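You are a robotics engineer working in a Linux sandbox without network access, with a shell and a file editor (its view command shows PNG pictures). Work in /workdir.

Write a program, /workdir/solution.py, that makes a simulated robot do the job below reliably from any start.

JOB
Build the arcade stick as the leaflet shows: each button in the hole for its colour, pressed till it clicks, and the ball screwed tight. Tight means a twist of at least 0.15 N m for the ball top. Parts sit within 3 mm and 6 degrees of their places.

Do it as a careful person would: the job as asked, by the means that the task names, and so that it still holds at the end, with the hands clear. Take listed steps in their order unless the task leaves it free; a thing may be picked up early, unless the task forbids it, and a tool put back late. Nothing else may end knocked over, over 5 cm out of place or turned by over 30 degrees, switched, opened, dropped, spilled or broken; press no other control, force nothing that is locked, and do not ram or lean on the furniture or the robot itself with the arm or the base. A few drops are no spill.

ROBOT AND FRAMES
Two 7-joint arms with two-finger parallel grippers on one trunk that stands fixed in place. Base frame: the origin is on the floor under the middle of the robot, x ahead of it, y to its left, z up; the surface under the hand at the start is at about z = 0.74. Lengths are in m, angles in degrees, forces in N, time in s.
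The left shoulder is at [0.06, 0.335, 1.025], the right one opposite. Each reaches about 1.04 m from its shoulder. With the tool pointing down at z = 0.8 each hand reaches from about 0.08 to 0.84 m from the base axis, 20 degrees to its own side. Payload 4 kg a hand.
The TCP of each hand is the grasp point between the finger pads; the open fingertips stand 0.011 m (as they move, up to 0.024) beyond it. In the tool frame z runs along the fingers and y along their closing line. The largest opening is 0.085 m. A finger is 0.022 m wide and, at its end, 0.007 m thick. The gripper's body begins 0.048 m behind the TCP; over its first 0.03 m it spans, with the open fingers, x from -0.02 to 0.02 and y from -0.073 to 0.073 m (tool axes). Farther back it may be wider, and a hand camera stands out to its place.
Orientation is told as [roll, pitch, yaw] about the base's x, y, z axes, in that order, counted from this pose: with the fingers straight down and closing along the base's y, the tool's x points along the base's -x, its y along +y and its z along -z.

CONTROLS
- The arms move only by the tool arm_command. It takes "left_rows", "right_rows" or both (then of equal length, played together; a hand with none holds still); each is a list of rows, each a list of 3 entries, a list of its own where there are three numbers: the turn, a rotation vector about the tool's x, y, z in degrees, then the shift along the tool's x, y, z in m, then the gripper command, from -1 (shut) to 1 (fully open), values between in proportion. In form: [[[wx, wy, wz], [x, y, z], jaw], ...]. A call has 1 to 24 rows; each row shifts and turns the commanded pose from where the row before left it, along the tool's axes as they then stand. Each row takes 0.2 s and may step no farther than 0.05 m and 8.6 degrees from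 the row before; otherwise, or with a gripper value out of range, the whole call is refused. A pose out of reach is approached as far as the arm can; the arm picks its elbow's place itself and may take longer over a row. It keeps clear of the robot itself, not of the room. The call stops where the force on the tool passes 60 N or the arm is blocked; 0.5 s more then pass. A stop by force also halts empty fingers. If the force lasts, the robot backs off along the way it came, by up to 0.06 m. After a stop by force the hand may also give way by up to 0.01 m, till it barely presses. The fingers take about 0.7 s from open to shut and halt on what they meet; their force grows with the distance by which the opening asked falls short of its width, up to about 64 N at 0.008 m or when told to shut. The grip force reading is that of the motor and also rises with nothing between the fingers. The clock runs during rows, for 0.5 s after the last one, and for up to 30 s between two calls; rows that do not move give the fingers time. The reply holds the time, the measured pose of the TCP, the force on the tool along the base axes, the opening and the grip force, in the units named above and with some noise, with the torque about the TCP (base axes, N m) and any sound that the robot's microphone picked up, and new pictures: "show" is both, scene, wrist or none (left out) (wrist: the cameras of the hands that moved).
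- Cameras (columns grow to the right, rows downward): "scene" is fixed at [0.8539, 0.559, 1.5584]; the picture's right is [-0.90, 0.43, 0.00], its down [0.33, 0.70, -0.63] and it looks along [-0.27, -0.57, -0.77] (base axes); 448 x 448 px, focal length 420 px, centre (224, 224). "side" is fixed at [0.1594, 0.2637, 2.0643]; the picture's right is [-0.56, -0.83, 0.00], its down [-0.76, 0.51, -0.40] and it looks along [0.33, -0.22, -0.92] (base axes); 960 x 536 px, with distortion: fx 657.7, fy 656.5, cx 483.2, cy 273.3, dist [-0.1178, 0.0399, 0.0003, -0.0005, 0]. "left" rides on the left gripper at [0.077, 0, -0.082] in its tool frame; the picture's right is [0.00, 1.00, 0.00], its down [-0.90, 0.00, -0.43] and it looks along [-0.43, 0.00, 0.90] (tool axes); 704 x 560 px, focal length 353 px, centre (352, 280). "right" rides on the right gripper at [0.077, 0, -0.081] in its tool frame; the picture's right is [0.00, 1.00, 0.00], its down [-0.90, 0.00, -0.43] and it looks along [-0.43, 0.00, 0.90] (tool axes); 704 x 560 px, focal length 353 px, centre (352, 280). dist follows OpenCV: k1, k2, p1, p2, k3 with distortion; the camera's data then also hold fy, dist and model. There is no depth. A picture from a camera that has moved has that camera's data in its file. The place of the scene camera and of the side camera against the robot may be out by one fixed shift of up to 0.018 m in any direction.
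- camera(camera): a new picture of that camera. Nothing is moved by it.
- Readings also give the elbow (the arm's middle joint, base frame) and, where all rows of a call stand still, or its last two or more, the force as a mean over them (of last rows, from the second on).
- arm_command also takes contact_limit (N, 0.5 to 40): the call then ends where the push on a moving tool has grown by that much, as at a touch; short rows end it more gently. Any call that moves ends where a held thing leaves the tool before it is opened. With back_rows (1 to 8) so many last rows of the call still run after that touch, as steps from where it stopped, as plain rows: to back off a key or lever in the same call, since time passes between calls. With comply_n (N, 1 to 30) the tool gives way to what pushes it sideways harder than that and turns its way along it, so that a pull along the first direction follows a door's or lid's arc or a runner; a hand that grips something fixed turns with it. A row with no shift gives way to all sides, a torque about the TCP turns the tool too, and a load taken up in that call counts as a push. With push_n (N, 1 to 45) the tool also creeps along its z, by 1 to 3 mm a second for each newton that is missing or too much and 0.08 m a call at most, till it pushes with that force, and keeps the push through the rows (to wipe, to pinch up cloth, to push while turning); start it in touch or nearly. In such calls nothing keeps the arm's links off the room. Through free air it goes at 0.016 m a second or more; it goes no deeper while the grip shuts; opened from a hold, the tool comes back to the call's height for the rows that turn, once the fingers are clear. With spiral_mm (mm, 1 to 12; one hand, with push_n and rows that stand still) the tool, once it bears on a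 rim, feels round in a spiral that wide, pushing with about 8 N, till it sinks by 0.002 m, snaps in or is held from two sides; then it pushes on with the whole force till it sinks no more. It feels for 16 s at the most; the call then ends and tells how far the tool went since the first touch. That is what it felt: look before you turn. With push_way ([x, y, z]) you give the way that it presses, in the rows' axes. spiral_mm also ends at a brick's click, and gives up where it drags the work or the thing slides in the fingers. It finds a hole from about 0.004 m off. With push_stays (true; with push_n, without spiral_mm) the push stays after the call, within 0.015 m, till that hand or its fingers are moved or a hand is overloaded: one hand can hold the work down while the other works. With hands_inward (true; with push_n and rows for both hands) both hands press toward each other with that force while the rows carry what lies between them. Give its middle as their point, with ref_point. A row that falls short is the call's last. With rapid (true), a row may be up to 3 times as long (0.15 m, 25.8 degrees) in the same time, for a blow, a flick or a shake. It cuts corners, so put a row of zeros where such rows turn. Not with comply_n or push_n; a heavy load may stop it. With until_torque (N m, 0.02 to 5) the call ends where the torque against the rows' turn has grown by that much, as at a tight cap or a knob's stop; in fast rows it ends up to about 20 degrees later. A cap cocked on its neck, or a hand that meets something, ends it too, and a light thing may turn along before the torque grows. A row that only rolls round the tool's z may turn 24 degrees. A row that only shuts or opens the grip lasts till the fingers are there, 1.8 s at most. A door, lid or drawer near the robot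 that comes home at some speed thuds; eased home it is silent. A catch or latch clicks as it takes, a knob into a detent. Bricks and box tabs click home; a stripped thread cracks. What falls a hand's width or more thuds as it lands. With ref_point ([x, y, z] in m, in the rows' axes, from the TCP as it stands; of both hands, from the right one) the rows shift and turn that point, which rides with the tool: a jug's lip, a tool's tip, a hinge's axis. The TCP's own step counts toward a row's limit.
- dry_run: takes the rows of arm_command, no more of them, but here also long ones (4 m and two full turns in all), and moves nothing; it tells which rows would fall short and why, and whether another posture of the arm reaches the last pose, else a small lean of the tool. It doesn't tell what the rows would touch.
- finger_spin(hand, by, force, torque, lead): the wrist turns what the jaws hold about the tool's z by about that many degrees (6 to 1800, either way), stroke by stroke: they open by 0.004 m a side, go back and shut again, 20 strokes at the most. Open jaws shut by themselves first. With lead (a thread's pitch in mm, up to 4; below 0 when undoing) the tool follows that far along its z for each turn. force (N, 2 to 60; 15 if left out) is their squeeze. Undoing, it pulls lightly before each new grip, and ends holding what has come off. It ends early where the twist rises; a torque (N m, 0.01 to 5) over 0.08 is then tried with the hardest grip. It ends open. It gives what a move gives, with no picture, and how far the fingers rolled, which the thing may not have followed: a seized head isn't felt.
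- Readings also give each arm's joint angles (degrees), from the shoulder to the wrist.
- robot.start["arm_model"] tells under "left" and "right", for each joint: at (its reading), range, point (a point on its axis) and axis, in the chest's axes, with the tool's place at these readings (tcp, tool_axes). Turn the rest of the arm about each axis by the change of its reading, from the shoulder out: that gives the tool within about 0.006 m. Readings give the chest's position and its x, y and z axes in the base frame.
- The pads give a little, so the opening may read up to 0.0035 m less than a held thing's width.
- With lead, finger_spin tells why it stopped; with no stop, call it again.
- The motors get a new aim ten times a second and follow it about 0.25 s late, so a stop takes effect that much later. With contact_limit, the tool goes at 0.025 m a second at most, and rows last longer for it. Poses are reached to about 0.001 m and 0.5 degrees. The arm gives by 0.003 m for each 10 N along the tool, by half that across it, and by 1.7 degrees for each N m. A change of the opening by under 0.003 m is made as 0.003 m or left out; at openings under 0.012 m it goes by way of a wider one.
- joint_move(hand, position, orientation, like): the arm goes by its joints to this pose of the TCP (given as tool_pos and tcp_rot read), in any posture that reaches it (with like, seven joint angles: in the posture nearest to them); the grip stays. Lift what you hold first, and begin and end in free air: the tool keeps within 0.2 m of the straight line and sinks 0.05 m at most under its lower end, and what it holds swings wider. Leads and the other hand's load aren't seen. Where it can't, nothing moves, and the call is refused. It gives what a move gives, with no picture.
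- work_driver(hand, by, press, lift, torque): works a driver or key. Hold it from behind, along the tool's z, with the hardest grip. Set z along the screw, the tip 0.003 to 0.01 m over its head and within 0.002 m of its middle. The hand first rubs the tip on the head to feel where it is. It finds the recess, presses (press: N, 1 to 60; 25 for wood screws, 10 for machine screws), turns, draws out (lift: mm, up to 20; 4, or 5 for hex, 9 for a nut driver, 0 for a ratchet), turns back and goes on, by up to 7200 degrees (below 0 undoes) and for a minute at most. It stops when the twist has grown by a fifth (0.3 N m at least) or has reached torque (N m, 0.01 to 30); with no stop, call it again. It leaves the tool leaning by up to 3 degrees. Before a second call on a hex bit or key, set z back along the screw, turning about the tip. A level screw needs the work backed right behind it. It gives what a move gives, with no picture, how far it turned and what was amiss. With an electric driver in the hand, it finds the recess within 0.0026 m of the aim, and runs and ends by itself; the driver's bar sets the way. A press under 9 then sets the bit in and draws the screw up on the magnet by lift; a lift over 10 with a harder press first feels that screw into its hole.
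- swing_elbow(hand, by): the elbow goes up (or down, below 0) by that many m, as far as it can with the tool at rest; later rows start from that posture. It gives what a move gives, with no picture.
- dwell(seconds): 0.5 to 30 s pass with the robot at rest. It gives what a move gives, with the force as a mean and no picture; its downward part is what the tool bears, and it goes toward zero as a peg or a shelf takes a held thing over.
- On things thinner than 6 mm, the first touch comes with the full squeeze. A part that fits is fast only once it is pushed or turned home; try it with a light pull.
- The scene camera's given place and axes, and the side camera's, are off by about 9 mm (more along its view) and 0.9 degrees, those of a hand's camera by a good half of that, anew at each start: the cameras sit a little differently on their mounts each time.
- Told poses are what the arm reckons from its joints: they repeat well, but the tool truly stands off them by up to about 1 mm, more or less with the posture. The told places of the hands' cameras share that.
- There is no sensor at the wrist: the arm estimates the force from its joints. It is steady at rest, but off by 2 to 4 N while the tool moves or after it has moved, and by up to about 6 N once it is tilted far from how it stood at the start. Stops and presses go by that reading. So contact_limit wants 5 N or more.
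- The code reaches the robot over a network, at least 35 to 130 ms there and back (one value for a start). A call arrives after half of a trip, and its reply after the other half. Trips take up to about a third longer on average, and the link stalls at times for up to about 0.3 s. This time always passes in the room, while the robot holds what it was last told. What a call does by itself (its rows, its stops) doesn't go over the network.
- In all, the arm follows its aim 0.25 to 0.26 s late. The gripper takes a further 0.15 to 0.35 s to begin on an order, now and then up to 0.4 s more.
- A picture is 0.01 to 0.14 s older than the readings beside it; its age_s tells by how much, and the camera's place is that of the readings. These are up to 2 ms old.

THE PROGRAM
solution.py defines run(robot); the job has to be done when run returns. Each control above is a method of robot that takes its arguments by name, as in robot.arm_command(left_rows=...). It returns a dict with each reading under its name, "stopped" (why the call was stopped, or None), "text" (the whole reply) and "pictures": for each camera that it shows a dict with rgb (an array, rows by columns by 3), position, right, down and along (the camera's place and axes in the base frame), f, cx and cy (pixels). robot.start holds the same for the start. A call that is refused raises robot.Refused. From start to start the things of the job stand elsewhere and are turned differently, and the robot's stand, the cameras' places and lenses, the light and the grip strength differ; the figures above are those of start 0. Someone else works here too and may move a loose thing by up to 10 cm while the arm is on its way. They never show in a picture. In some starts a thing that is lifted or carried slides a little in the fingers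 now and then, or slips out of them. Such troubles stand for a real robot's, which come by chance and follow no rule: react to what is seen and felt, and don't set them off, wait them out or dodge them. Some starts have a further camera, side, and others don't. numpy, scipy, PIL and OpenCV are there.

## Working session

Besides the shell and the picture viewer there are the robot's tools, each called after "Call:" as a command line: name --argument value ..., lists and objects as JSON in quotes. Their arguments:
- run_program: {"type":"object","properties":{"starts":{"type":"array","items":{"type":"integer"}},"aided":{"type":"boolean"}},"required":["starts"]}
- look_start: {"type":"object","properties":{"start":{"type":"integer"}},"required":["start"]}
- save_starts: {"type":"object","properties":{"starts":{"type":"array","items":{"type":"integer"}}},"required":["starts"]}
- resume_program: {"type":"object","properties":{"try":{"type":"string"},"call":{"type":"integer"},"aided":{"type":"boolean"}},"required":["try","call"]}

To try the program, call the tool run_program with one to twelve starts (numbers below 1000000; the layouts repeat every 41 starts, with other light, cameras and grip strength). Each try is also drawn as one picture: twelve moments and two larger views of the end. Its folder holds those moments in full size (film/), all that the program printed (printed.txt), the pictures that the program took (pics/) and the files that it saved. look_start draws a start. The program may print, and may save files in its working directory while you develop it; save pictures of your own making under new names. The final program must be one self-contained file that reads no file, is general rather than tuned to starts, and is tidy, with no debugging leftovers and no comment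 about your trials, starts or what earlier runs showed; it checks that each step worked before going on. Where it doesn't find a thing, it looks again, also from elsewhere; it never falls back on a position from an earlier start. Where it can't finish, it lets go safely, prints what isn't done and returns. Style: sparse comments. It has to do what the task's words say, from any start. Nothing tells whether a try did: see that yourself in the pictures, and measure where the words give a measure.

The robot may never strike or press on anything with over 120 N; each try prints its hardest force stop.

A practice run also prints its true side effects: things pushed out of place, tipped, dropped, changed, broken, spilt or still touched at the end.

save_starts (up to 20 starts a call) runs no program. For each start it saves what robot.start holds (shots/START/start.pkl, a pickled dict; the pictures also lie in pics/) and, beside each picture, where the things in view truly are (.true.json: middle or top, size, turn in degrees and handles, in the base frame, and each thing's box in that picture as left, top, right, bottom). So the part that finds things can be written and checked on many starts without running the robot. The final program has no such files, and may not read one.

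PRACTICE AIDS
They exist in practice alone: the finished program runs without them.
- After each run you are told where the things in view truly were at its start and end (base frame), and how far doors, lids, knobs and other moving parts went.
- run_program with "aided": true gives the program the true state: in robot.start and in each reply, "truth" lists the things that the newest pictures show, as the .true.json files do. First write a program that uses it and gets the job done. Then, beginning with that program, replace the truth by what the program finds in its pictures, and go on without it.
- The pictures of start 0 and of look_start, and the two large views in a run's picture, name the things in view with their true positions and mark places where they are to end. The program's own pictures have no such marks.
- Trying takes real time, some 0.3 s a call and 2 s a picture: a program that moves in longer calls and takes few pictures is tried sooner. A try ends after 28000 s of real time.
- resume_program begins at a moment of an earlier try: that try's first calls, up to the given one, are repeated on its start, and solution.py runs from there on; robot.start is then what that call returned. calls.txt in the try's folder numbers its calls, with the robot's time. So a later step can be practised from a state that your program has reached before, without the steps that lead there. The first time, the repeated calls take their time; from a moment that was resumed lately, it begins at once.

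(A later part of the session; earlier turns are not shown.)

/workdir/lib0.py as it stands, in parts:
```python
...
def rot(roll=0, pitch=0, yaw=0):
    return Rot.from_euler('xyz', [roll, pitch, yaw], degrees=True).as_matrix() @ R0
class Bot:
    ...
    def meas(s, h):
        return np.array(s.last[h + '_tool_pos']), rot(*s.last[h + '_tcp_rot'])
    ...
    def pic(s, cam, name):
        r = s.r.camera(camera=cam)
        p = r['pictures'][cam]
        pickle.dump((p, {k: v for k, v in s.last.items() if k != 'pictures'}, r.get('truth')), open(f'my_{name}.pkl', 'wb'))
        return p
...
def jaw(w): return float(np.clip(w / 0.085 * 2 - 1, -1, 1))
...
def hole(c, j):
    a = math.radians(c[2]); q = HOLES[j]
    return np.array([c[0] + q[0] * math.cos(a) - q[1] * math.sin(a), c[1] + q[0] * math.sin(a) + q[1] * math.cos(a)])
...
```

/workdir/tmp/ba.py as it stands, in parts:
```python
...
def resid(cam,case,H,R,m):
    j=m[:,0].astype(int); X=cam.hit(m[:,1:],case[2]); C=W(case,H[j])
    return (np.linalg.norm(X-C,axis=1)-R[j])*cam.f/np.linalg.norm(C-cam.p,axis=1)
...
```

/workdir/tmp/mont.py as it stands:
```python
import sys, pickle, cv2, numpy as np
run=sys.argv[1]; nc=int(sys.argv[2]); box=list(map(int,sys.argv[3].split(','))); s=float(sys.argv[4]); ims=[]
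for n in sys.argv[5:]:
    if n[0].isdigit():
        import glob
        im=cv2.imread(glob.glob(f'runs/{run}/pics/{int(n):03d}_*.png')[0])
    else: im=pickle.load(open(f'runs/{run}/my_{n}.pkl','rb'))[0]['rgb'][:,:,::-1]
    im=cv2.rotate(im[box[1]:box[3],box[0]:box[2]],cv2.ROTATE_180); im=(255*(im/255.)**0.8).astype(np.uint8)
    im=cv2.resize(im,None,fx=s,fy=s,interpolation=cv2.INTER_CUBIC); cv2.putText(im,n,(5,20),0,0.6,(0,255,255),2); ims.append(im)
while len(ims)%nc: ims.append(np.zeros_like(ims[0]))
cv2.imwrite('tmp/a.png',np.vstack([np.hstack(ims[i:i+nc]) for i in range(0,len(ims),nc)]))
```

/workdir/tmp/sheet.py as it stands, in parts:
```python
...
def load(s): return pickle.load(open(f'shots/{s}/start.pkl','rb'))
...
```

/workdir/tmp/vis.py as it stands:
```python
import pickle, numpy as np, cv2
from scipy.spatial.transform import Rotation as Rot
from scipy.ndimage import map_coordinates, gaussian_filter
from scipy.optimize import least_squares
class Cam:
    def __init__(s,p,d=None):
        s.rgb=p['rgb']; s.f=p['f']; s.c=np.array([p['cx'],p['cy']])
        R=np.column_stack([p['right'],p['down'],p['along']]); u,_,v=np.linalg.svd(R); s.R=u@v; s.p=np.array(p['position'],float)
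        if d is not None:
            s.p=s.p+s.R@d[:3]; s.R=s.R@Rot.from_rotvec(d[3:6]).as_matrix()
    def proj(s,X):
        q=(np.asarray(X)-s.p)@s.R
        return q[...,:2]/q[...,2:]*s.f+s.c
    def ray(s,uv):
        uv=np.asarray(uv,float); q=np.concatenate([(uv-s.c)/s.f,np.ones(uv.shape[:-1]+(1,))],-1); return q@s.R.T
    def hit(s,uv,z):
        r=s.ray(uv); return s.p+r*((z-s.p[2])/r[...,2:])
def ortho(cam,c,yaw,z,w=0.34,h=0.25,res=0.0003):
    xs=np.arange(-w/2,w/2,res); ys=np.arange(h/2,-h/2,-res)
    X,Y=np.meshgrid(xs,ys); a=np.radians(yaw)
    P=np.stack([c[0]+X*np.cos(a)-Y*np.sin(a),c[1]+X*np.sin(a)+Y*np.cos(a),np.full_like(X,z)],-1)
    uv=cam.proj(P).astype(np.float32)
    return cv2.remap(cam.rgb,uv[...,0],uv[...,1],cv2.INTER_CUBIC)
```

```bash
cd /workdir; cat $(ls -d runs/* | tail -1)/printed.txt | cut -c1-330
```

```text
   truth arcade button [0.55, -0.175, 0.758] yaw 90.0 tilt 0 [0.744, 0.771]
in [0.6256, 0.0569, 0.8263] [0.1, -0.2, 0.0] F [-1.2, 0.2, -1.1] Tz 0.05 w 0.0329 g 18.5 []
   truth arcade button [0.626, 0.057, 0.8] yaw 90.0 tilt 0 [0.786, 0.814]
   truth arcade button [0.626, 0.057, 0.792] yaw 90.0 tilt 0 [0.778, 0.806]
press10 [0.6253, 0.0572, 0.8301] [0.2, 0.3, -0.1] F [-0.4, 0.3, 1.1] Tz 0.09 w 0.0 g 45.0 ['stopped in row 7 (right ']
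press15 [0.6253, 0.0575, 0.8301] [0.3, 0.1, -0.1] F [0.7, 1.0, -0.1] Tz -0.01 w 0.0 g 46.0 ['stopped in row 7 (right ']
press20 [0.6258, 0.0576, 0.83] [-0.1, -0.4, 0.2] F [-0.9, -0.3, 2.4] Tz -0.03 w 0.0 g 53.8 ['stopped in row 9 (right ']
press25 [0.6255, 0.0573, 0.8288] [-0.1, -0.1, 0.1] F [-0.2, 0.1, 2.1] Tz -0.13 w 0.0 g 52.7 ['heard: snap', 'stopped in row 11 (right ']
press30 [0.6255, 0.0562, 0.8289] [0.0, 0.4, 0.1] F [-1.5, -0.5, 4.1] Tz -0.07 w 0.0 g 53.7 ['stopped in row 13 (right ']
press40 [0.6253, 0.0564, 0.8287] [0.1, -0.5, -0.4] F [-11.5, -9.6, 34.9] Tz -0.03 w 0.0 g 53.8 []
go right [0.6257 0.0571 0.865 ] err mm [  0.9   1.8 -23.3] deg [0.1 0.4 0.1] F [-0.7, 2.1, -2.1] w 0.0 None t 37.0
   truth arcade button [0.626, 0.057, 0.791] yaw 91.0 tilt 0 [0.777, 0.804]
   truth arcade button [0.618, -0.209, 0.758] yaw -133.0 tilt 0 [0.744, 0.771]
in [0.6045, -0.0042, 0.8267] [-0.1, -0.2, -0.1] F [-1.4, 1.8, -0.9] Tz -0.05 w 0.0329 g 15.9 []
   truth arcade button [0.604, -0.004, 0.801] yaw -133.0 tilt 0 [0.787, 0.814]
   truth arcade button [0.604, -0.003, 0.791] yaw -139.0 tilt 0 [0.777, 0.804]
push10 [0.604, -0.0037, 0.8285] [0.1, 0.1, 0.0] F [-3.2, -0.7, 9.7] Tz -0.02 w 0.0 g 53.8 []
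push20 [0.6043, -0.0036, 0.8285] [0.2, -0.1, 0.0] F [-5.1, -2.2, 19.4] Tz 0.07 w 0.0 g 54.0 []
push30 [0.6042, -0.0036, 0.8284] [0.2, -0.2, 0.0] F [-8.5, -4.8, 29.5] Tz 0.07 w 0.0 g 54.3 []
push40 [0.6042, -0.0036, 0.8284] [0.2, -0.3, 0.0] F [-11.9, -7.4, 39.7] Tz 0.09 w 0.0 g 53.5 []
go right [ 0.6041 -0.0039  0.865 ] err mm [ -0.6  -0.1 -28.4] deg [-0.5  0.7  0. ] F [-1.1, 2.0, -0.2] w 0.0 None t 64.7
   truth arcade button [0.604, -0.003, 0.791] yaw -139.0 tilt 0 [0.777, 0.804]
   truth arcade button [0.681, -0.162, 0.758] yaw -158.0 tilt 0 [0.744, 0.771]
in [0.6321, 0.0191, 0.8324] [-0.1, 0.1, 0.2] F [-1.3, -0.7, -2.2] Tz -0.11 w 0.0329 g 19.5 ['stopped in row 8 (right ']
   truth arcade button [0.632, 0.019, 0.806] yaw -158.0 tilt 1 [0.792, 0.82]
   truth arcade button [0.633, 0.02, 0.801] yaw 167.0 tilt 36 [0.777, 0.826]
go right [0.6322 0.0184 0.8342] err mm [-0.1  1.4  8.4] deg [ 0.1 -0.2  0.2] F [-4.9, -0.4, 11.0] w 0.0 None t 81.7
press10 [0.6321, 0.0199, 0.8428] [0.1, -0.3, 0.2] F [-1.3, 0.4, 0.5] Tz 0.0 w 0.0 g 54.3 ['stopped in row 5 (right ']
press15 [0.6322, 0.0196, 0.8426] [0.0, 0.2, 0.2] F [-1.6, 0.8, 0.3] Tz -0.2 w 0.0 g 47.9 ['stopped in row 8 (right ']
press20 [0.6326, 0.0191, 0.8416] [0.3, -0.2, -0.3] F [-1.1, 0.0, 0.4] Tz 0.02 w 0.0 g 53.9 ['stopped in row 10 (right ']
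press25 [0.6325, 0.0195, 0.8416] [0.1, 0.0, -0.1] F [-2.6, -0.7, -1.0] Tz 0.01 w 0.0 g 46.8 ['stopped in row 11 (right ']
press30 [0.6325, 0.0193, 0.8415] [0.0, -0.3, -0.2] F [-3.0, -1.6, 0.7] Tz -0.02 w 0.0 g 53.8 ['stopped in row 13 (right ']
press40 [0.6328, 0.0189, 0.8415] [-0.1, 0.0, 0.1] F [-2.6, -0.2, 1.2] Tz -0.05 w 0.0 g 53.9 ['stopped in row 16 (right ']
   truth arcade button [0.633, 0.019, 0.8] yaw 163.0 tilt 33 [0.777, 0.824]
 [0.5609, -0.1991, 0.9006] [0.0, 0.4, 0.1] F [-1.8, 0.2, -0.8] Tz -0.14 w 0.0 g 45.9 []
   truth shaft sleeve [0.657, 0.409, 0.757] yaw 90.0 tilt 0 [0.744, 0.771]
grip [0.6568, 0.4085, 0.7807] [-0.1, 0.0, 0.1] F [-0.1, 0.1, -0.1] Tz 0.02 w 0.0127 g 21.7 []
held [0.6573, 0.4082, 0.8993] [0.1, 0.1, 0.0] F [-0.5, 0.1, 0.5] Tz 0.05 w 0.0127 g 21.8 []
   truth shaft sleeve [0.521, -0.003, 0.85] yaw 90.0 tilt 0 [0.837, 0.864]
in [0.5201, -0.003, 0.8587] [-0.4, 0.0, 0.0] F [-1.0, 1.2, 0.6] Tz 0.09 w 0.0127 g 22.1 ['stopped in row 3 (left ']
   truth shaft sleeve [0.52, -0.003, 0.835] yaw 90.0 tilt 0 [0.822, 0.849]
   truth shaft sleeve [0.52, -0.001, 0.808] yaw 89.0 tilt 0 [0.795, 0.822]
   truth dust washer [0.657, 0.349, 0.757] yaw 90.0 tilt 0 [0.756, 0.758]
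grip [0.6575, 0.3489, 0.7757] [0.2, 0.1, 0.0] F [0.2, 0.0, 1.2] Tz 0.04 w 0.0379 g 18.6 []
held [0.6569, 0.3496, 0.8995] [0.2, 0.1, 0.0] F [-0.2, -0.7, 0.7] Tz 0.02 w 0.0379 g 18.6 []
   truth dust washer [0.52, -0.002, 0.839] yaw 90.0 tilt 1 [0.838, 0.84]
in [0.5209, -0.0022, 0.8412] [-0.1, 0.2, 0.0] F [-1.0, 0.2, 1.2] Tz -0.03 w 0.0379 g 19.0 ['stopped in row 11 (left ']
   truth dust washer [0.52, -0.002, 0.823] yaw 90.0 tilt 0 [0.821, 0.824]
   truth dust washer [0.52, -0.002, 0.819] yaw 91.0 tilt 28 [0.806, 0.832]
   truth ball top [0.682, 0.293, 0.76] yaw 7.0 tilt 0 [0.744, 0.777]
grip [0.6823, 0.2936, 0.7753] [0.1, 0.2, 0.1] F [-0.9, 0.2, 1.2] Tz 0.03 w 0.0343 g 18.4 []
held [0.6809, 0.2929, 0.8999] [-0.1, -0.1, 0.1] F [-0.1, 0.5, 0.2] Tz 0.07 w 0.0343 g 17.8 []
   truth ball top [0.521, -0.003, 0.854] yaw 7.0 tilt 0 [0.837, 0.87]
in [0.5212, -0.0033, 0.8621] [0.0, 0.0, -0.3] F [0.7, -0.2, 3.2] Tz 0.12 w 0.0343 g 17.6 []
   truth ball top [0.521, -0.003, 0.847] yaw 7.0 tilt 0 [0.831, 0.864]
spin [0.5206, -0.0015, 0.861] [1.0, 0.7, 0.0] F [-0.3, 0.1, -0.2] Tz 0.01 w 0.0492 g 0.1 ['fingers rolled: 720.0', 'strokes: 5']

   truth ball top [0.52, -0.001, 0.84] yaw 10.0 tilt 0 [0.824, 0.857]
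spin [0.5189, -0.0012, 0.8603] [0.6, 0.6, 0.1] F [-0.1, 0.7, -0.2] Tz 0.11 w 0.0499 g 0.1 ['fingers rolled: 720.0', 'strokes: 5']

   truth ball top [0.52, -0.001, 0.838] yaw 13.0 tilt 0 [0.822, 0.855]
spin [0.5204, -0.0016, 0.861] [0.1, -0.6, 119.1] F [-0.5, -0.1, -0.2] Tz -0.07 w 0.0496 g 0.1 ['fingers rolled: 50.0', 'strokes: 3', 'stopped: the twist at the wrist rose to the torque asked for']

   truth ball top [0.52, -0.001, 0.838] yaw -50.0 tilt 0 [0.822, 0.855]
   truth ball top [0.52, -0.001, 0.838] yaw -50.0 tilt 0 [0.822, 0.855]
```

```bash
cd /workdir
cat > tmp/reach.py <<'EOF'
import json, numpy as np, sys
sys.path.insert(0,'.')
from lib0 import *
def things(s):
    th={}
    for c in ('scene','left','right','side'):
        for t in json.load(open(f'shots/{s}/pics/000_{c}.true.json'))['things']: th[(t['name'],tuple(t['centre']))]=t
    n={}
    for (k,_),t in th.items(): n.setdefault(k,[]).append(t)
    return n
def dist(h,p,ztip,t):
    S=np.array([0.06,0.335*(1 if h=='left' else -1),1.025]); d=np.linalg.norm(p-S[:2]); L=0.3095+0.0235
    return np.hypot(d-L*np.sin(np.radians(t)),ztip+L*np.cos(np.radians(t))-S[2])
def need(h,p,z,lim=0.722):
    for t in range(0,50):
        if dist(h,np.array(p[:2]),z,t)<lim: return t
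if __name__=='__main__':
  for s in range(40):
    n=things(s); st=n['arcade stick'][0]; c=(*st['centre'][:2],st['yaw'])
    print(s,c,'R holes',[need('right',hole(c,j),0.835) for j in range(8)],'R tray',max(need('right',t['centre'],0.835) for t in n['arcade button']),'L small',[need('left',hole(c,j),0.835) for j in (8,9)],'L shaft %.3f'%dist('left',hole(c,10),0.845,0),'R shaft %.3f'%dist('right',hole(c,10),0.845,0),'L tray',max(need('left',t['centre'],0.845) for k in ('ball top','shaft sleeve','dust washer','small arcade button') for t in n[k]))
EOF
python3 tmp/reach.py | sed 's/, /,/g'
```

```text
0 (0.602,0.032,15.0) R holes [0,0,3,8,0,0,0,6] R tray 0 L small [0,0] L shaft 0.591 R shaft 0.588 L tray 0
1 (0.564,0.06,174.0) R holes [0,0,0,0,0,0,0,0] R tray 0 L small [1,0] L shaft 0.670 R shaft 0.730 L tray 0
2 (0.747,-0.005,-90.0) R holes [11,11,8,5,5,5,2,0] R tray 5 L small [15,17] L shaft 0.737 R shaft 0.809 L tray 0
3 (0.562,-0.035,-8.0) R holes [0,0,0,0,0,0,0,0] R tray 0 L small [0,0] L shaft 0.575 R shaft 0.533 L tray 0
4 (0.637,0.116,-98.0) R holes [6,3,0,0,2,0,0,0] R tray 0 L small [0,0] L shaft 0.611 R shaft 0.805 L tray 0
5 (0.676,0.102,-87.0) R holes [10,9,6,2,4,3,0,0] R tray 1 L small [0,0] L shaft 0.636 R shaft 0.811 L tray 0
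6 (0.58,0.115,-93.0) R holes [0,0,0,0,0,0,0,0] R tray 0 L small [0,0] L shaft 0.551 R shaft 0.759 L tray 0
7 (0.569,-0.014,-8.0) R holes [0,0,0,0,0,0,0,0] R tray 0 L small [0,0] L shaft 0.567 R shaft 0.551 L tray 0
8 (0.646,0.067,147.0) R holes [1,0,0,0,7,3,1,0] R tray 0 L small [9,2] L shaft 0.749 R shaft 0.775 L tray 0
9 (0.612,0.072,-158.0) R holes [0,0,0,0,0,0,0,0] R tray 0 L small [7,2] L shaft 0.683 R shaft 0.789 L tray 0
10 (0.636,0.088,6.0) R holes [1,7,13,18,0,4,9,14] R tray 0 L small [0,0] L shaft 0.579 R shaft 0.652 L tray 0
11 (0.718,0.061,99.0) R holes [10,10,13,16,16,16,18,22] R tray 0 L small [3,0] L shaft 0.787 R shaft 0.766 L tray 0
12 (0.763,0.122,-95.0) R holes [24,22,19,15,19,17,14,9] R tray 11 L small [15,16] L shaft 0.726 R shaft 0.900 L tray 0
13 (0.651,0.043,165.0) R holes [0,0,0,0,5,0,0,0] R tray 0 L small [15,8] L shaft 0.759 R shaft 0.787 L tray 0
14 (0.727,0.057,-87.0) R holes [13,12,10,7,7,7,4,1] R tray 10 L small [8,10] L shaft 0.695 R shaft 0.822 L tray 0
15 (0.615,-0.004,-169.0) R holes [0,0,0,0,0,0,0,0] R tray 0 L small [14,9] L shaft 0.727 R shaft 0.749 L tray 0
16 (0.569,-0.003,-157.0) R holes [0,0,0,0,0,0,0,0] R tray 0 L small [6,2] L shaft 0.672 R shaft 0.713 L tray 0
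17 (0.655,0.105,25.0) R holes [5,11,17,23,4,10,16,21] R tray 12 L small [0,0] L shaft 0.609 R shaft 0.669 L tray 0
18 (0.638,0.067,162.0) R holes [0,0,0,0,5,0,0,0] R tray 0 L small [10,4] L shaft 0.739 R shaft 0.784 L tray 0
19 (0.643,-0.033,9.0) R holes [0,0,3,9,0,0,1,6] R tray 0 L small [0,0] L shaft 0.653 R shaft 0.590 L tray 0
20 (0.588,0.062,-83.0) R holes [0,0,0,0,0,0,0,0] R tray 0 L small [0,0] L shaft 0.560 R shaft 0.716 L tray 0
21 (0.564,0.004,85.0) R holes [0,0,0,0,0,0,0,0] R tray 0 L small [0,0] L shaft 0.677 R shaft 0.587 L tray 0
22 (0.652,0.121,-8.0) R holes [7,13,17,21,2,8,12,16] R tray 0 L small [0,0] L shaft 0.568 R shaft 0.696 L tray 0
23 (0.651,0.038,9.0) R holes [0,5,10,16,0,2,7,13] R tray 0 L small [0,0] L shaft 0.619 R shaft 0.633 L tray 0
24 (0.687,0.015,-87.0) R holes [3,3,1,0,0,0,0,0] R tray 0 L small [3,5] L shaft 0.671 R shaft 0.766 L tray 0
25 (0.7,0.106,-98.0) R holes [13,11,8,3,9,7,3,0] R tray 2 L small [6,6] L shaft 0.673 R shaft 0.845 L tray 0
26 (0.759,0.005,-80.0) R holes [13,14,13,11,7,8,6,4] R tray 8 L small [12,15] L shaft 0.731 R shaft 0.809 L tray 0
27 (0.608,0.11,178.0) R holes [0,0,0,0,5,0,0,0] R tray 0 L small [4,0] L shaft 0.689 R shaft 0.797 L tray 0
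28 (0.675,0.067,-88.0) R holes [6,5,3,0,1,0,0,0] R tray 6 L small [0,1] L shaft 0.645 R shaft 0.789 L tray 0
29 (0.656,0.08,-178.0) R holes [4,0,0,0,8,2,0,0] R tray 9 L small [14,8] L shaft 0.740 R shaft 0.822 L tray 0
30 (0.61,0.004,-89.0) R holes [0,0,0,0,0,0,0,0] R tray 0 L small [0,0] L shaft 0.609 R shaft 0.702 L tray 0
31 (0.593,-0.024,168.0) R holes [0,0,0,0,0,0,0,0] R tray 0 L small [13,7] L shaft 0.737 R shaft 0.709 L tray 0
32 (0.603,0.009,-146.0) R holes [0,0,0,0,0,0,0,0] R tray 0 L small [8,5] L shaft 0.682 R shaft 0.746 L tray 0
33 (0.691,0.05,-97.0) R holes [7,5,2,0,2,0,0,0] R tray 0 L small [6,7] L shaft 0.677 R shaft 0.803 L tray 0
34 (0.665,0.014,-99.0) R holes [0,0,0,0,0,0,0,0] R tray 0 L small [4,5] L shaft 0.668 R shaft 0.764 L tray 0
35 (0.703,0.061,-87.0) R holes [9,9,6,3,4,3,1,0] R tray 6 L small [4,6] L shaft 0.671 R shaft 0.806 L tray 0
36 (0.546,0.071,-98.0) R holes [0,0,0,0,0,0,0,0] R tray 0 L small [0,0] L shaft 0.539 R shaft 0.710 L tray 0
37 (0.679,0.059,-97.0) R holes [6,4,1,0,1,0,0,0] R tray 0 L small [4,5] L shaft 0.663 R shaft 0.799 L tray 0
38 (0.646,0.097,6.0) R holes [4,10,15,20,0,6,11,16] R tray 4 L small [0,0] L shaft 0.583 R shaft 0.665 L tray 0
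39 (0.616,0.047,166.0) R holes [0,0,0,0,0,0,0,0] R tray 0 L small [9,3] L shaft 0.726 R shaft 0.760 L tray 0
```

```bash
cd /workdir
python3 - <<'EOF'
import sys; sys.path.insert(0,'tmp')
from reach import *
import collections
gaps=[]
for s in range(40):
    n=things(s)
    odd=[(k,t['centre'],t['tilt'],t['foot_top_z']) for k in ('ball top','shaft sleeve','dust washer','small arcade button','arcade button') for t in n[k] if t['tilt']>0 or (t['foot_top_z'][0] not in (0.744,0.756))]
    if odd: print(s,odd)
    P=np.array([t['centre'][:2] for t in n['arcade button']]); D=np.linalg.norm(P[:,None]-P[None],axis=2)+np.eye(8)
    Q=np.array([t['centre'][:2] for k in ('ball top','shaft sleeve','dust washer','small arcade button') for t in n[k]]); E=np.linalg.norm(Q[:,None]-Q[None],axis=2)+np.eye(5)
    st=n['arcade stick'][0]; a=np.radians(st['yaw']); Rm=np.array([[np.cos(a),-np.sin(a)],[np.sin(a),np.cos(a)]])
    def dc(P): q=np.abs((P-st['centre'][:2])@Rm)-[0.15,0.105]; return np.linalg.norm(np.maximum(q,0),axis=1).min()
    gaps.append((D.min(),E.min(),dc(P),dc(Q),P[:,0].min(),P[:,0].max(),P[:,1].min(),P[:,1].max(),Q[:,0].min(),Q[:,0].max(),Q[:,1].min(),Q[:,1].max()))
g=np.array(gaps); np.set_printoptions(precision=3,suppress=True,linewidth=150); print(g.min(0)); print(g.max(0)); print(np.sort(g[:,2])[:12],np.sort(g[:,3])[:12])
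EOF
python3 tmp/mont.py 006_start0 4 230,230,474,440 1.6 shaft0 shaft1 held_shaf over_shaf in_shaf held_dust over_dust rel_dust held_ball over_ball in_ball rel_ball
```

```text
2 [('ball top', [0.661, 0.216, 0.761], 2, [0.743, 0.778])]
3 [('ball top', [0.679, 0.225, 0.761], 1, [0.744, 0.778])]
5 [('ball top', [0.625, 0.315, 0.761], 4, [0.743, 0.779])]
14 [('ball top', [0.686, 0.272, 0.761], 3, [0.743, 0.778])]
18 [('ball top', [0.622, 0.265, 0.761], 7, [0.743, 0.78])]
21 [('ball top', [0.651, 0.215, 0.761], 4, [0.743, 0.779])]
32 [('ball top', [0.605, 0.215, 0.761], 5, [0.743, 0.78])]
34 [('ball top', [0.62, 0.243, 0.761], 4, [0.743, 0.779])]
[ 0.046  0.046  0.044  0.039  0.547  0.678 -0.427 -0.265  0.547  0.631  0.184  0.31 ]
[ 0.065  0.06   0.141  0.169  0.65   0.803 -0.255 -0.102  0.674  0.761  0.353  0.464]
[0.044 0.051 0.054 0.062 0.062 0.062 0.064 0.064 0.068 0.069 0.071 0.073] [0.039 0.049 0.054 0.058 0.059 0.061 0.062 0.062 0.065 0.066 0.066 0.068]
```

View /workdir/tmp/a.png

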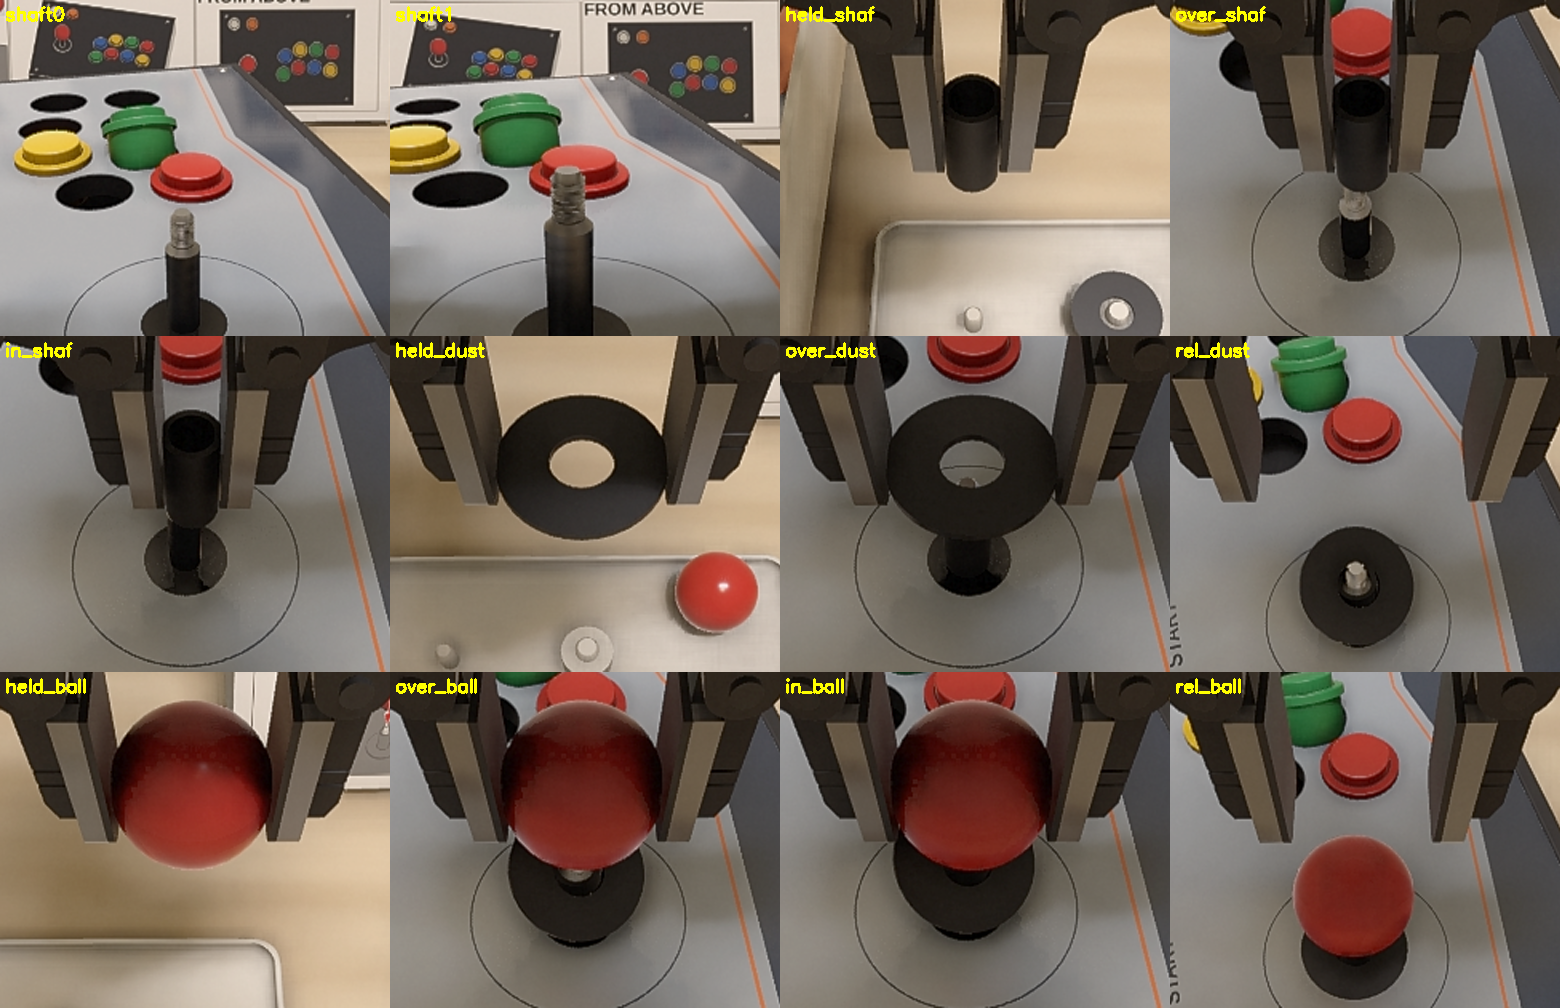

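```bash
cd /workdir; cat > tmp/mean.py <<'EOF'
import sys; sys.path.insert(0,'tmp')
from ba import *
views,_,_=pickle.load(open('tmp/views.pkl','rb'))
H=np.array([(0,0),(33,14),(69,14),(105,8),(-4,-39),(29,-25),(65,-25),(101,-31),(-114,70),(-74,70),(-84,-16)])*1e-3+[-0.004,0.004]
R=np.array([0.015]*8+[0.012]*3)
res=0.0002; ims=[]
for v in views:
    m=v['m']; m=m[m[:,0]<10]
    if len(set(m[:,0]))<10: continue
    r=least_squares(lambda x:resid(Cam(v['p'],x[:6]),v['case'],H,R+x[6],m),np.r_[v['d'],0],loss='soft_l1',f_scale=0.3,x_scale=0.001)
    cam=Cam(v['p'],r.x[:6]); rgb=cam.rgb.copy(); rgb[345:,:240]=0; rgb[345:,465:]=0; cam.rgb=rgb
    o=ortho(cam,v['case'],np.degrees(v['case'][3]),v['case'][2],0.32,0.23,res).astype(np.float32)
    o[cv2.dilate((o.sum(2)==0).astype(np.uint8),np.ones((15,15)))>0]=np.nan
    ims.append(o)
print(len(ims))
M=np.nan_to_num(np.nanmedian(ims,0)); np.save('tmp/mean.npy',M)
cv2.imwrite('tmp/a.png',cv2.resize(M[:,:,::-1],None,fx=0.7,fy=0.7,interpolation=cv2.INTER_AREA))
g=M.mean(2)
def at(img,x,y): return map_coordinates(img,[(0.115-np.asarray(y))/res,(np.asarray(x)+0.16)/res],order=1)
def peak(img,x0,y0,dx,dy,w,kind):
    t=np.arange(-w,w,0.00002); v=at(img,x0+t*dx,y0+t*dy)
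    v=gaussian_filter(v,15,order=1) if kind=='edge' else gaussian_filter(v,15)
    return t[np.argmax(abs(v) if kind=='edge' else v)]
for y in (-0.03,0.0,0.03,0.06): print('x edges',y,[round((x+peak(g,x,y,1,0,0.002,'edge'))*1000,2) for x in (-0.1495,-0.1435,0.1435,0.1495)])
for x in (-0.1,-0.05,0.0,0.05,0.1): print('y edges',x,[round((y+peak(g,x,y,0,1,0.002,'edge'))*1000,2) for y in (-0.1045,-0.0985,0.0985,0.1045)])
o=M[...,0]-M[...,2]
for x in np.arange(-0.14,0.141,0.02):
    y=-0.068+peak(o,x,-0.068,0,1,0.02,'ridge'); print('orange %.0f %.2f band %.2f'%(x*1000,y*1000,(y-0.005+peak(g,x,y-0.005,0,1,0.0025,'edge'))*1000),end='; ')
print()
def circ(img,c,r,w,kind):
    P=np.array([np.array(c)+(r+peak(img,*(c+r*u),*u,w,kind))*u for u in CS])
    q=least_squares(lambda x:np.linalg.norm(P-x[:2],axis=1)-x[2],[*c,r],loss='cauchy',f_scale=0.0001,x_scale=0.001); return q.x*1000,np.median(abs(q.fun))*1000
print('ring',circ(-g,np.array([-0.088,-0.011]),0.033,0.003,'ridge'),'lever hole',circ(g,np.array([-0.088,-0.011]),0.012,0.003,'edge'))
for j in range(10): print(circ(g,H[j],R[j],0.002,'edge')[0]-np.r_[H[j],R[j]]*1000,end=' ')
for sx in (-1,1):
    for sy in (-1,1): print('screw',circ(g,np.array([sx*0.136,sy*0.091]),0.0035,0.002,'edge'))
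EOF
python3 tmp/mean.py 2>&1 | grep -v Warn
```

```text
(no output)
```

View /workdir/tmp/a.png

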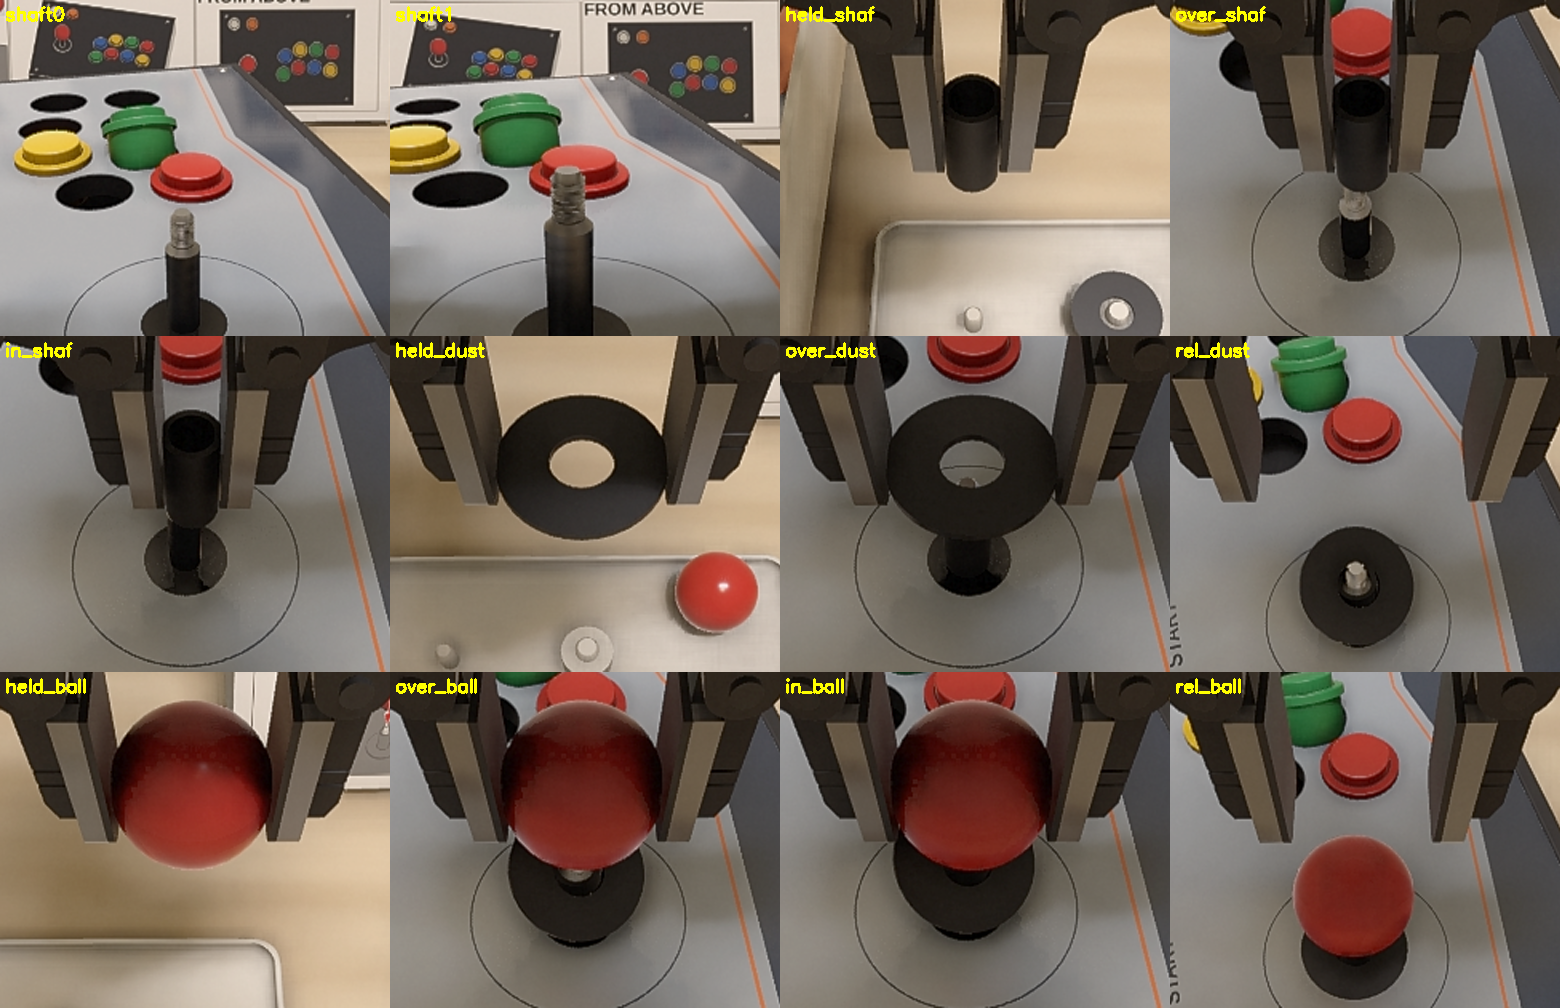

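```bash
cd /workdir; free -m; sed -i 's/^M=np.nan_to_num.*$/M=np.vstack([np.nan_to_num(np.nanmedian([i[k:k+50] for i in ims],0)) for k in range(0,ims[0].shape[0],50)]).astype(np.float32); np.save("tmp\/mean.npy",M)/; s/ims.append(o)/ims.append(o.astype(np.float16))/' tmp/mean.py; python3 -u -W ignore tmp/mean.py; echo rc $?
```

```text
               total        used        free      shared  buff/cache   available
Mem:            3984         242        3832          13          68        3742
Swap:              0           0           0
34
x edges -0.03 [np.float64(-148.72), np.float64(-142.24), np.float64(142.06), np.float64(148.84)]
x edges 0.0 [np.float64(-148.92), np.float64(-142.3), np.float64(142.18), np.float64(148.78)]
x edges 0.03 [np.float64(-148.92), np.float64(-142.28), np.float64(142.3), np.float64(148.68)]
x edges 0.06 [np.float64(-149.02), np.float64(-142.3), np.float64(142.28), np.float64(148.88)]
y edges -0.1 [np.float64(-104.52), np.float64(-97.02), np.float64(97.4), np.float64(104.42)]
y edges -0.05 [np.float64(-104.32), np.float64(-97.06), np.float64(97.34), np.float64(104.04)]
y edges 0.0 [np.float64(-104.3), np.float64(-97.02), np.float64(97.36), np.float64(104.04)]
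y edges 0.05 [np.float64(-104.22), np.float64(-97.02), np.float64(97.46), np.float64(104.04)]
y edges 0.1 [np.float64(-104.14), np.float64(-97.04), np.float64(97.46), np.float64(103.66)]
orange -140 -53.56 band -58.62; orange -120 -56.80 band -61.86; orange -100 -60.00 band -65.08; orange -80 -63.24 band -68.34; orange -60 -66.50 band -71.52; orange -40 -69.72 band -74.82; orange -20 -71.96 band -76.94; orange 0 -67.90 band -72.76; orange 20 -63.76 band -68.74; orange 40 -61.58 band -66.48; orange 60 -63.76 band -68.70; orange 80 -65.86 band -70.86; orange 100 -68.02 band -73.10; orange 120 -70.14 band -75.24; orange 140 -72.30 band -77.34; 
ring (array([-88.08, -11.97,  32.81]), np.float64(0.01948377573671861)) lever hole (array([-88.08, -11.96,  11.86]), np.float64(0.05448212734710835))
[ 0.01 -0.01 -0.01] [ 0.02 -0.06 -0.06] [ 0.01 -0.04 -0.1 ] [ 0.05  0.02 -0.1 ] [-0.05  0.03 -0.03] [-0.04  0.01  0.01] [-0.04 -0.   -0.04] [-0.01 -0.02 -0.04] [-0.18  0.22 -0.11] [-0.04 -0.05 -0.22] screw (array([-135.49,  -89.89,    3.19]), np.float64(0.03551140522888734))
screw (array([-135.24,   90.35,    3.78]), np.float64(0.04393455498503691))
screw (array([135.21, -89.93,   3.13]), np.float64(0.08297550871653471))
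screw (array([135.17,  90.24,   3.71]), np.float64(0.044441543599389996))
rc 0[ WARN:0@11.928] global loadsave.cpp:1063 imwrite_ Unsupported depth image for selected encoder is fallbacked to CV_8U.
```

View /workdir/tmp/a.png

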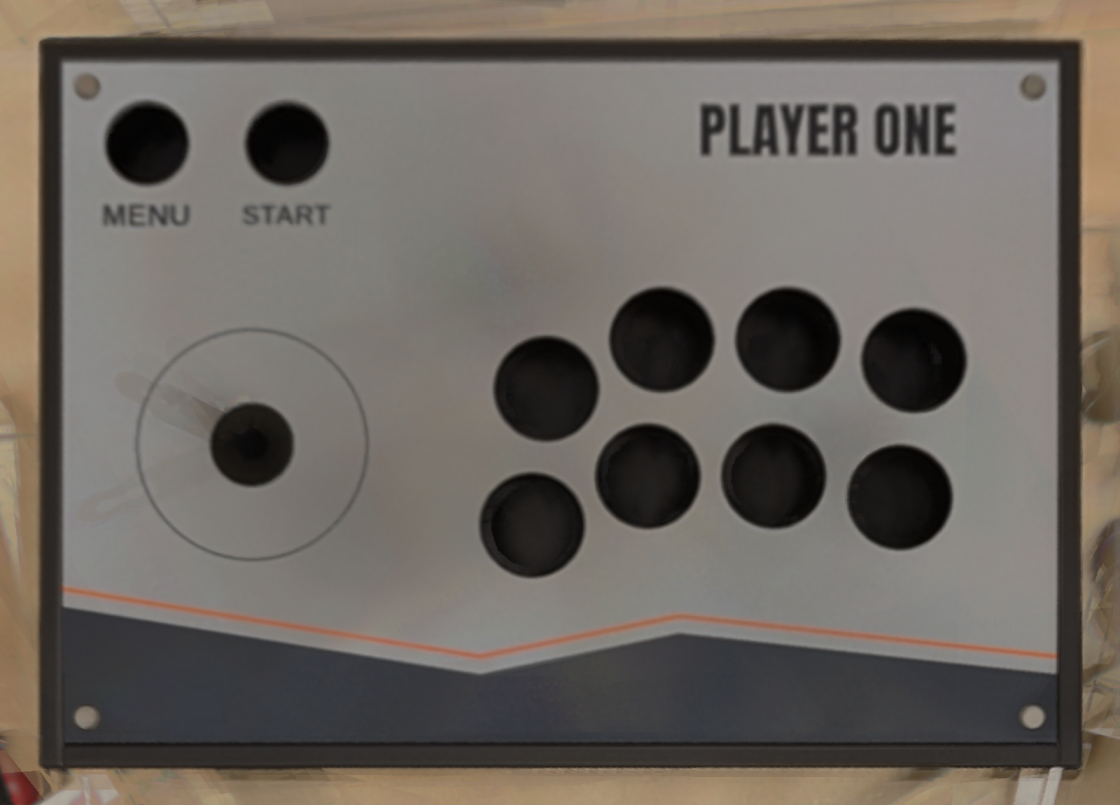

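```bash
cd /workdir
cat lib0.py > solution.py; cat >> solution.py <<'EOF'
def tgo(b, h, p, R, step=0.045, wait=0, **kw):
    rows = b.rows(h, p, R, None, step) + [[[0,0,0],[0,0,0],b.jaw[h]]] * wait
    for i in range(0, len(rows), 24):
        b.last = b.r.arm_command(**{h + '_rows': rows[i:i + 24]}, **kw)
def err(b, h, p, R):
    q, Q = b.meas(h)
    return np.round(np.r_[(q - p) * 1000, Rot.from_matrix(Q @ R.T).as_rotvec(degrees=True)], 1).tolist()
def run(robot):
    b = Bot(robot)
    st = [t for t in robot.start['truth'] if t['name'] == 'arcade stick'][0]
    c = np.array(st['centre'])
    for h, park in (('left', [0.48, 0.30, 1.0]), ('right', [0.48, -0.25, 1.0])):
        tgo(b, h, park, rot(), wait=3); b.pic(h, f'{h}_f')
    for h, park, s in (('left', [0.48, 0.30, 1.0], 1), ('right', [0.48, -0.25, 1.0], -1)):
        for k, (yaw, pitch, roll, z, dx, dy) in enumerate(((0, 0, 0, 0.98, 0, 0.08), (0, 0, 0, 0.98, 0, -0.04), (0, 0, 0, 0.89, 0, 0), (-30, 0, 0, 0.93, 0, 0), (45, 0, 0, 0.93, 0, 0), (90, 0, 0, 0.93, 0, 0), (0, -25, 0, 0.93, 0, 0), (0, -10, -20, 0.93, 0, 0))):
            R = rot(roll * s, pitch, yaw * s)
            aim = np.array([c[0] + dx, c[1] + dy * s, 0.79])
            ray = R @ np.array([-0.25, 0, 0.97]); off = R @ np.array([0.077, 0, -0.082])
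            p = aim - ray * (z + off[2] - 0.79) / -ray[2] - off
            tgo(b, h, p, R); e = [err(b, h, p, R)]
            for i in range(2): b.last = robot.dwell(seconds=0.5); e.append(err(b, h, p, R))
            b.pic(h, f'{h}_{k}')
            print(h, k, e[0], e[1][:3], e[2], 'elbow', np.round(b.last[h + '_elbow'], 2))
        R = rot(); p = np.array([0.6, 0.1 * s, 0.88]); tgo(b, h, p, R, wait=3)
        print('fine', err(b, h, p, R))
        for d in ((0.3, 0, 0), (0.3, 0, 0), (0, 0.3, 0), (-0.3, -0.3, 0), (-0.6, 0, 0), (0, 0, -10), (0, 0, -10), (0, 0, -10), (0, 0, 30)):
            p = p + np.array(d) / 1000; tgo(b, h, p, R, step=0.004); e = err(b, h, p, R); b.last = robot.dwell(seconds=0.5); print('  ', d, e[:3], err(b, h, p, R))
        tgo(b, h, park, rot())
EOF
```

```text
(no output)
```

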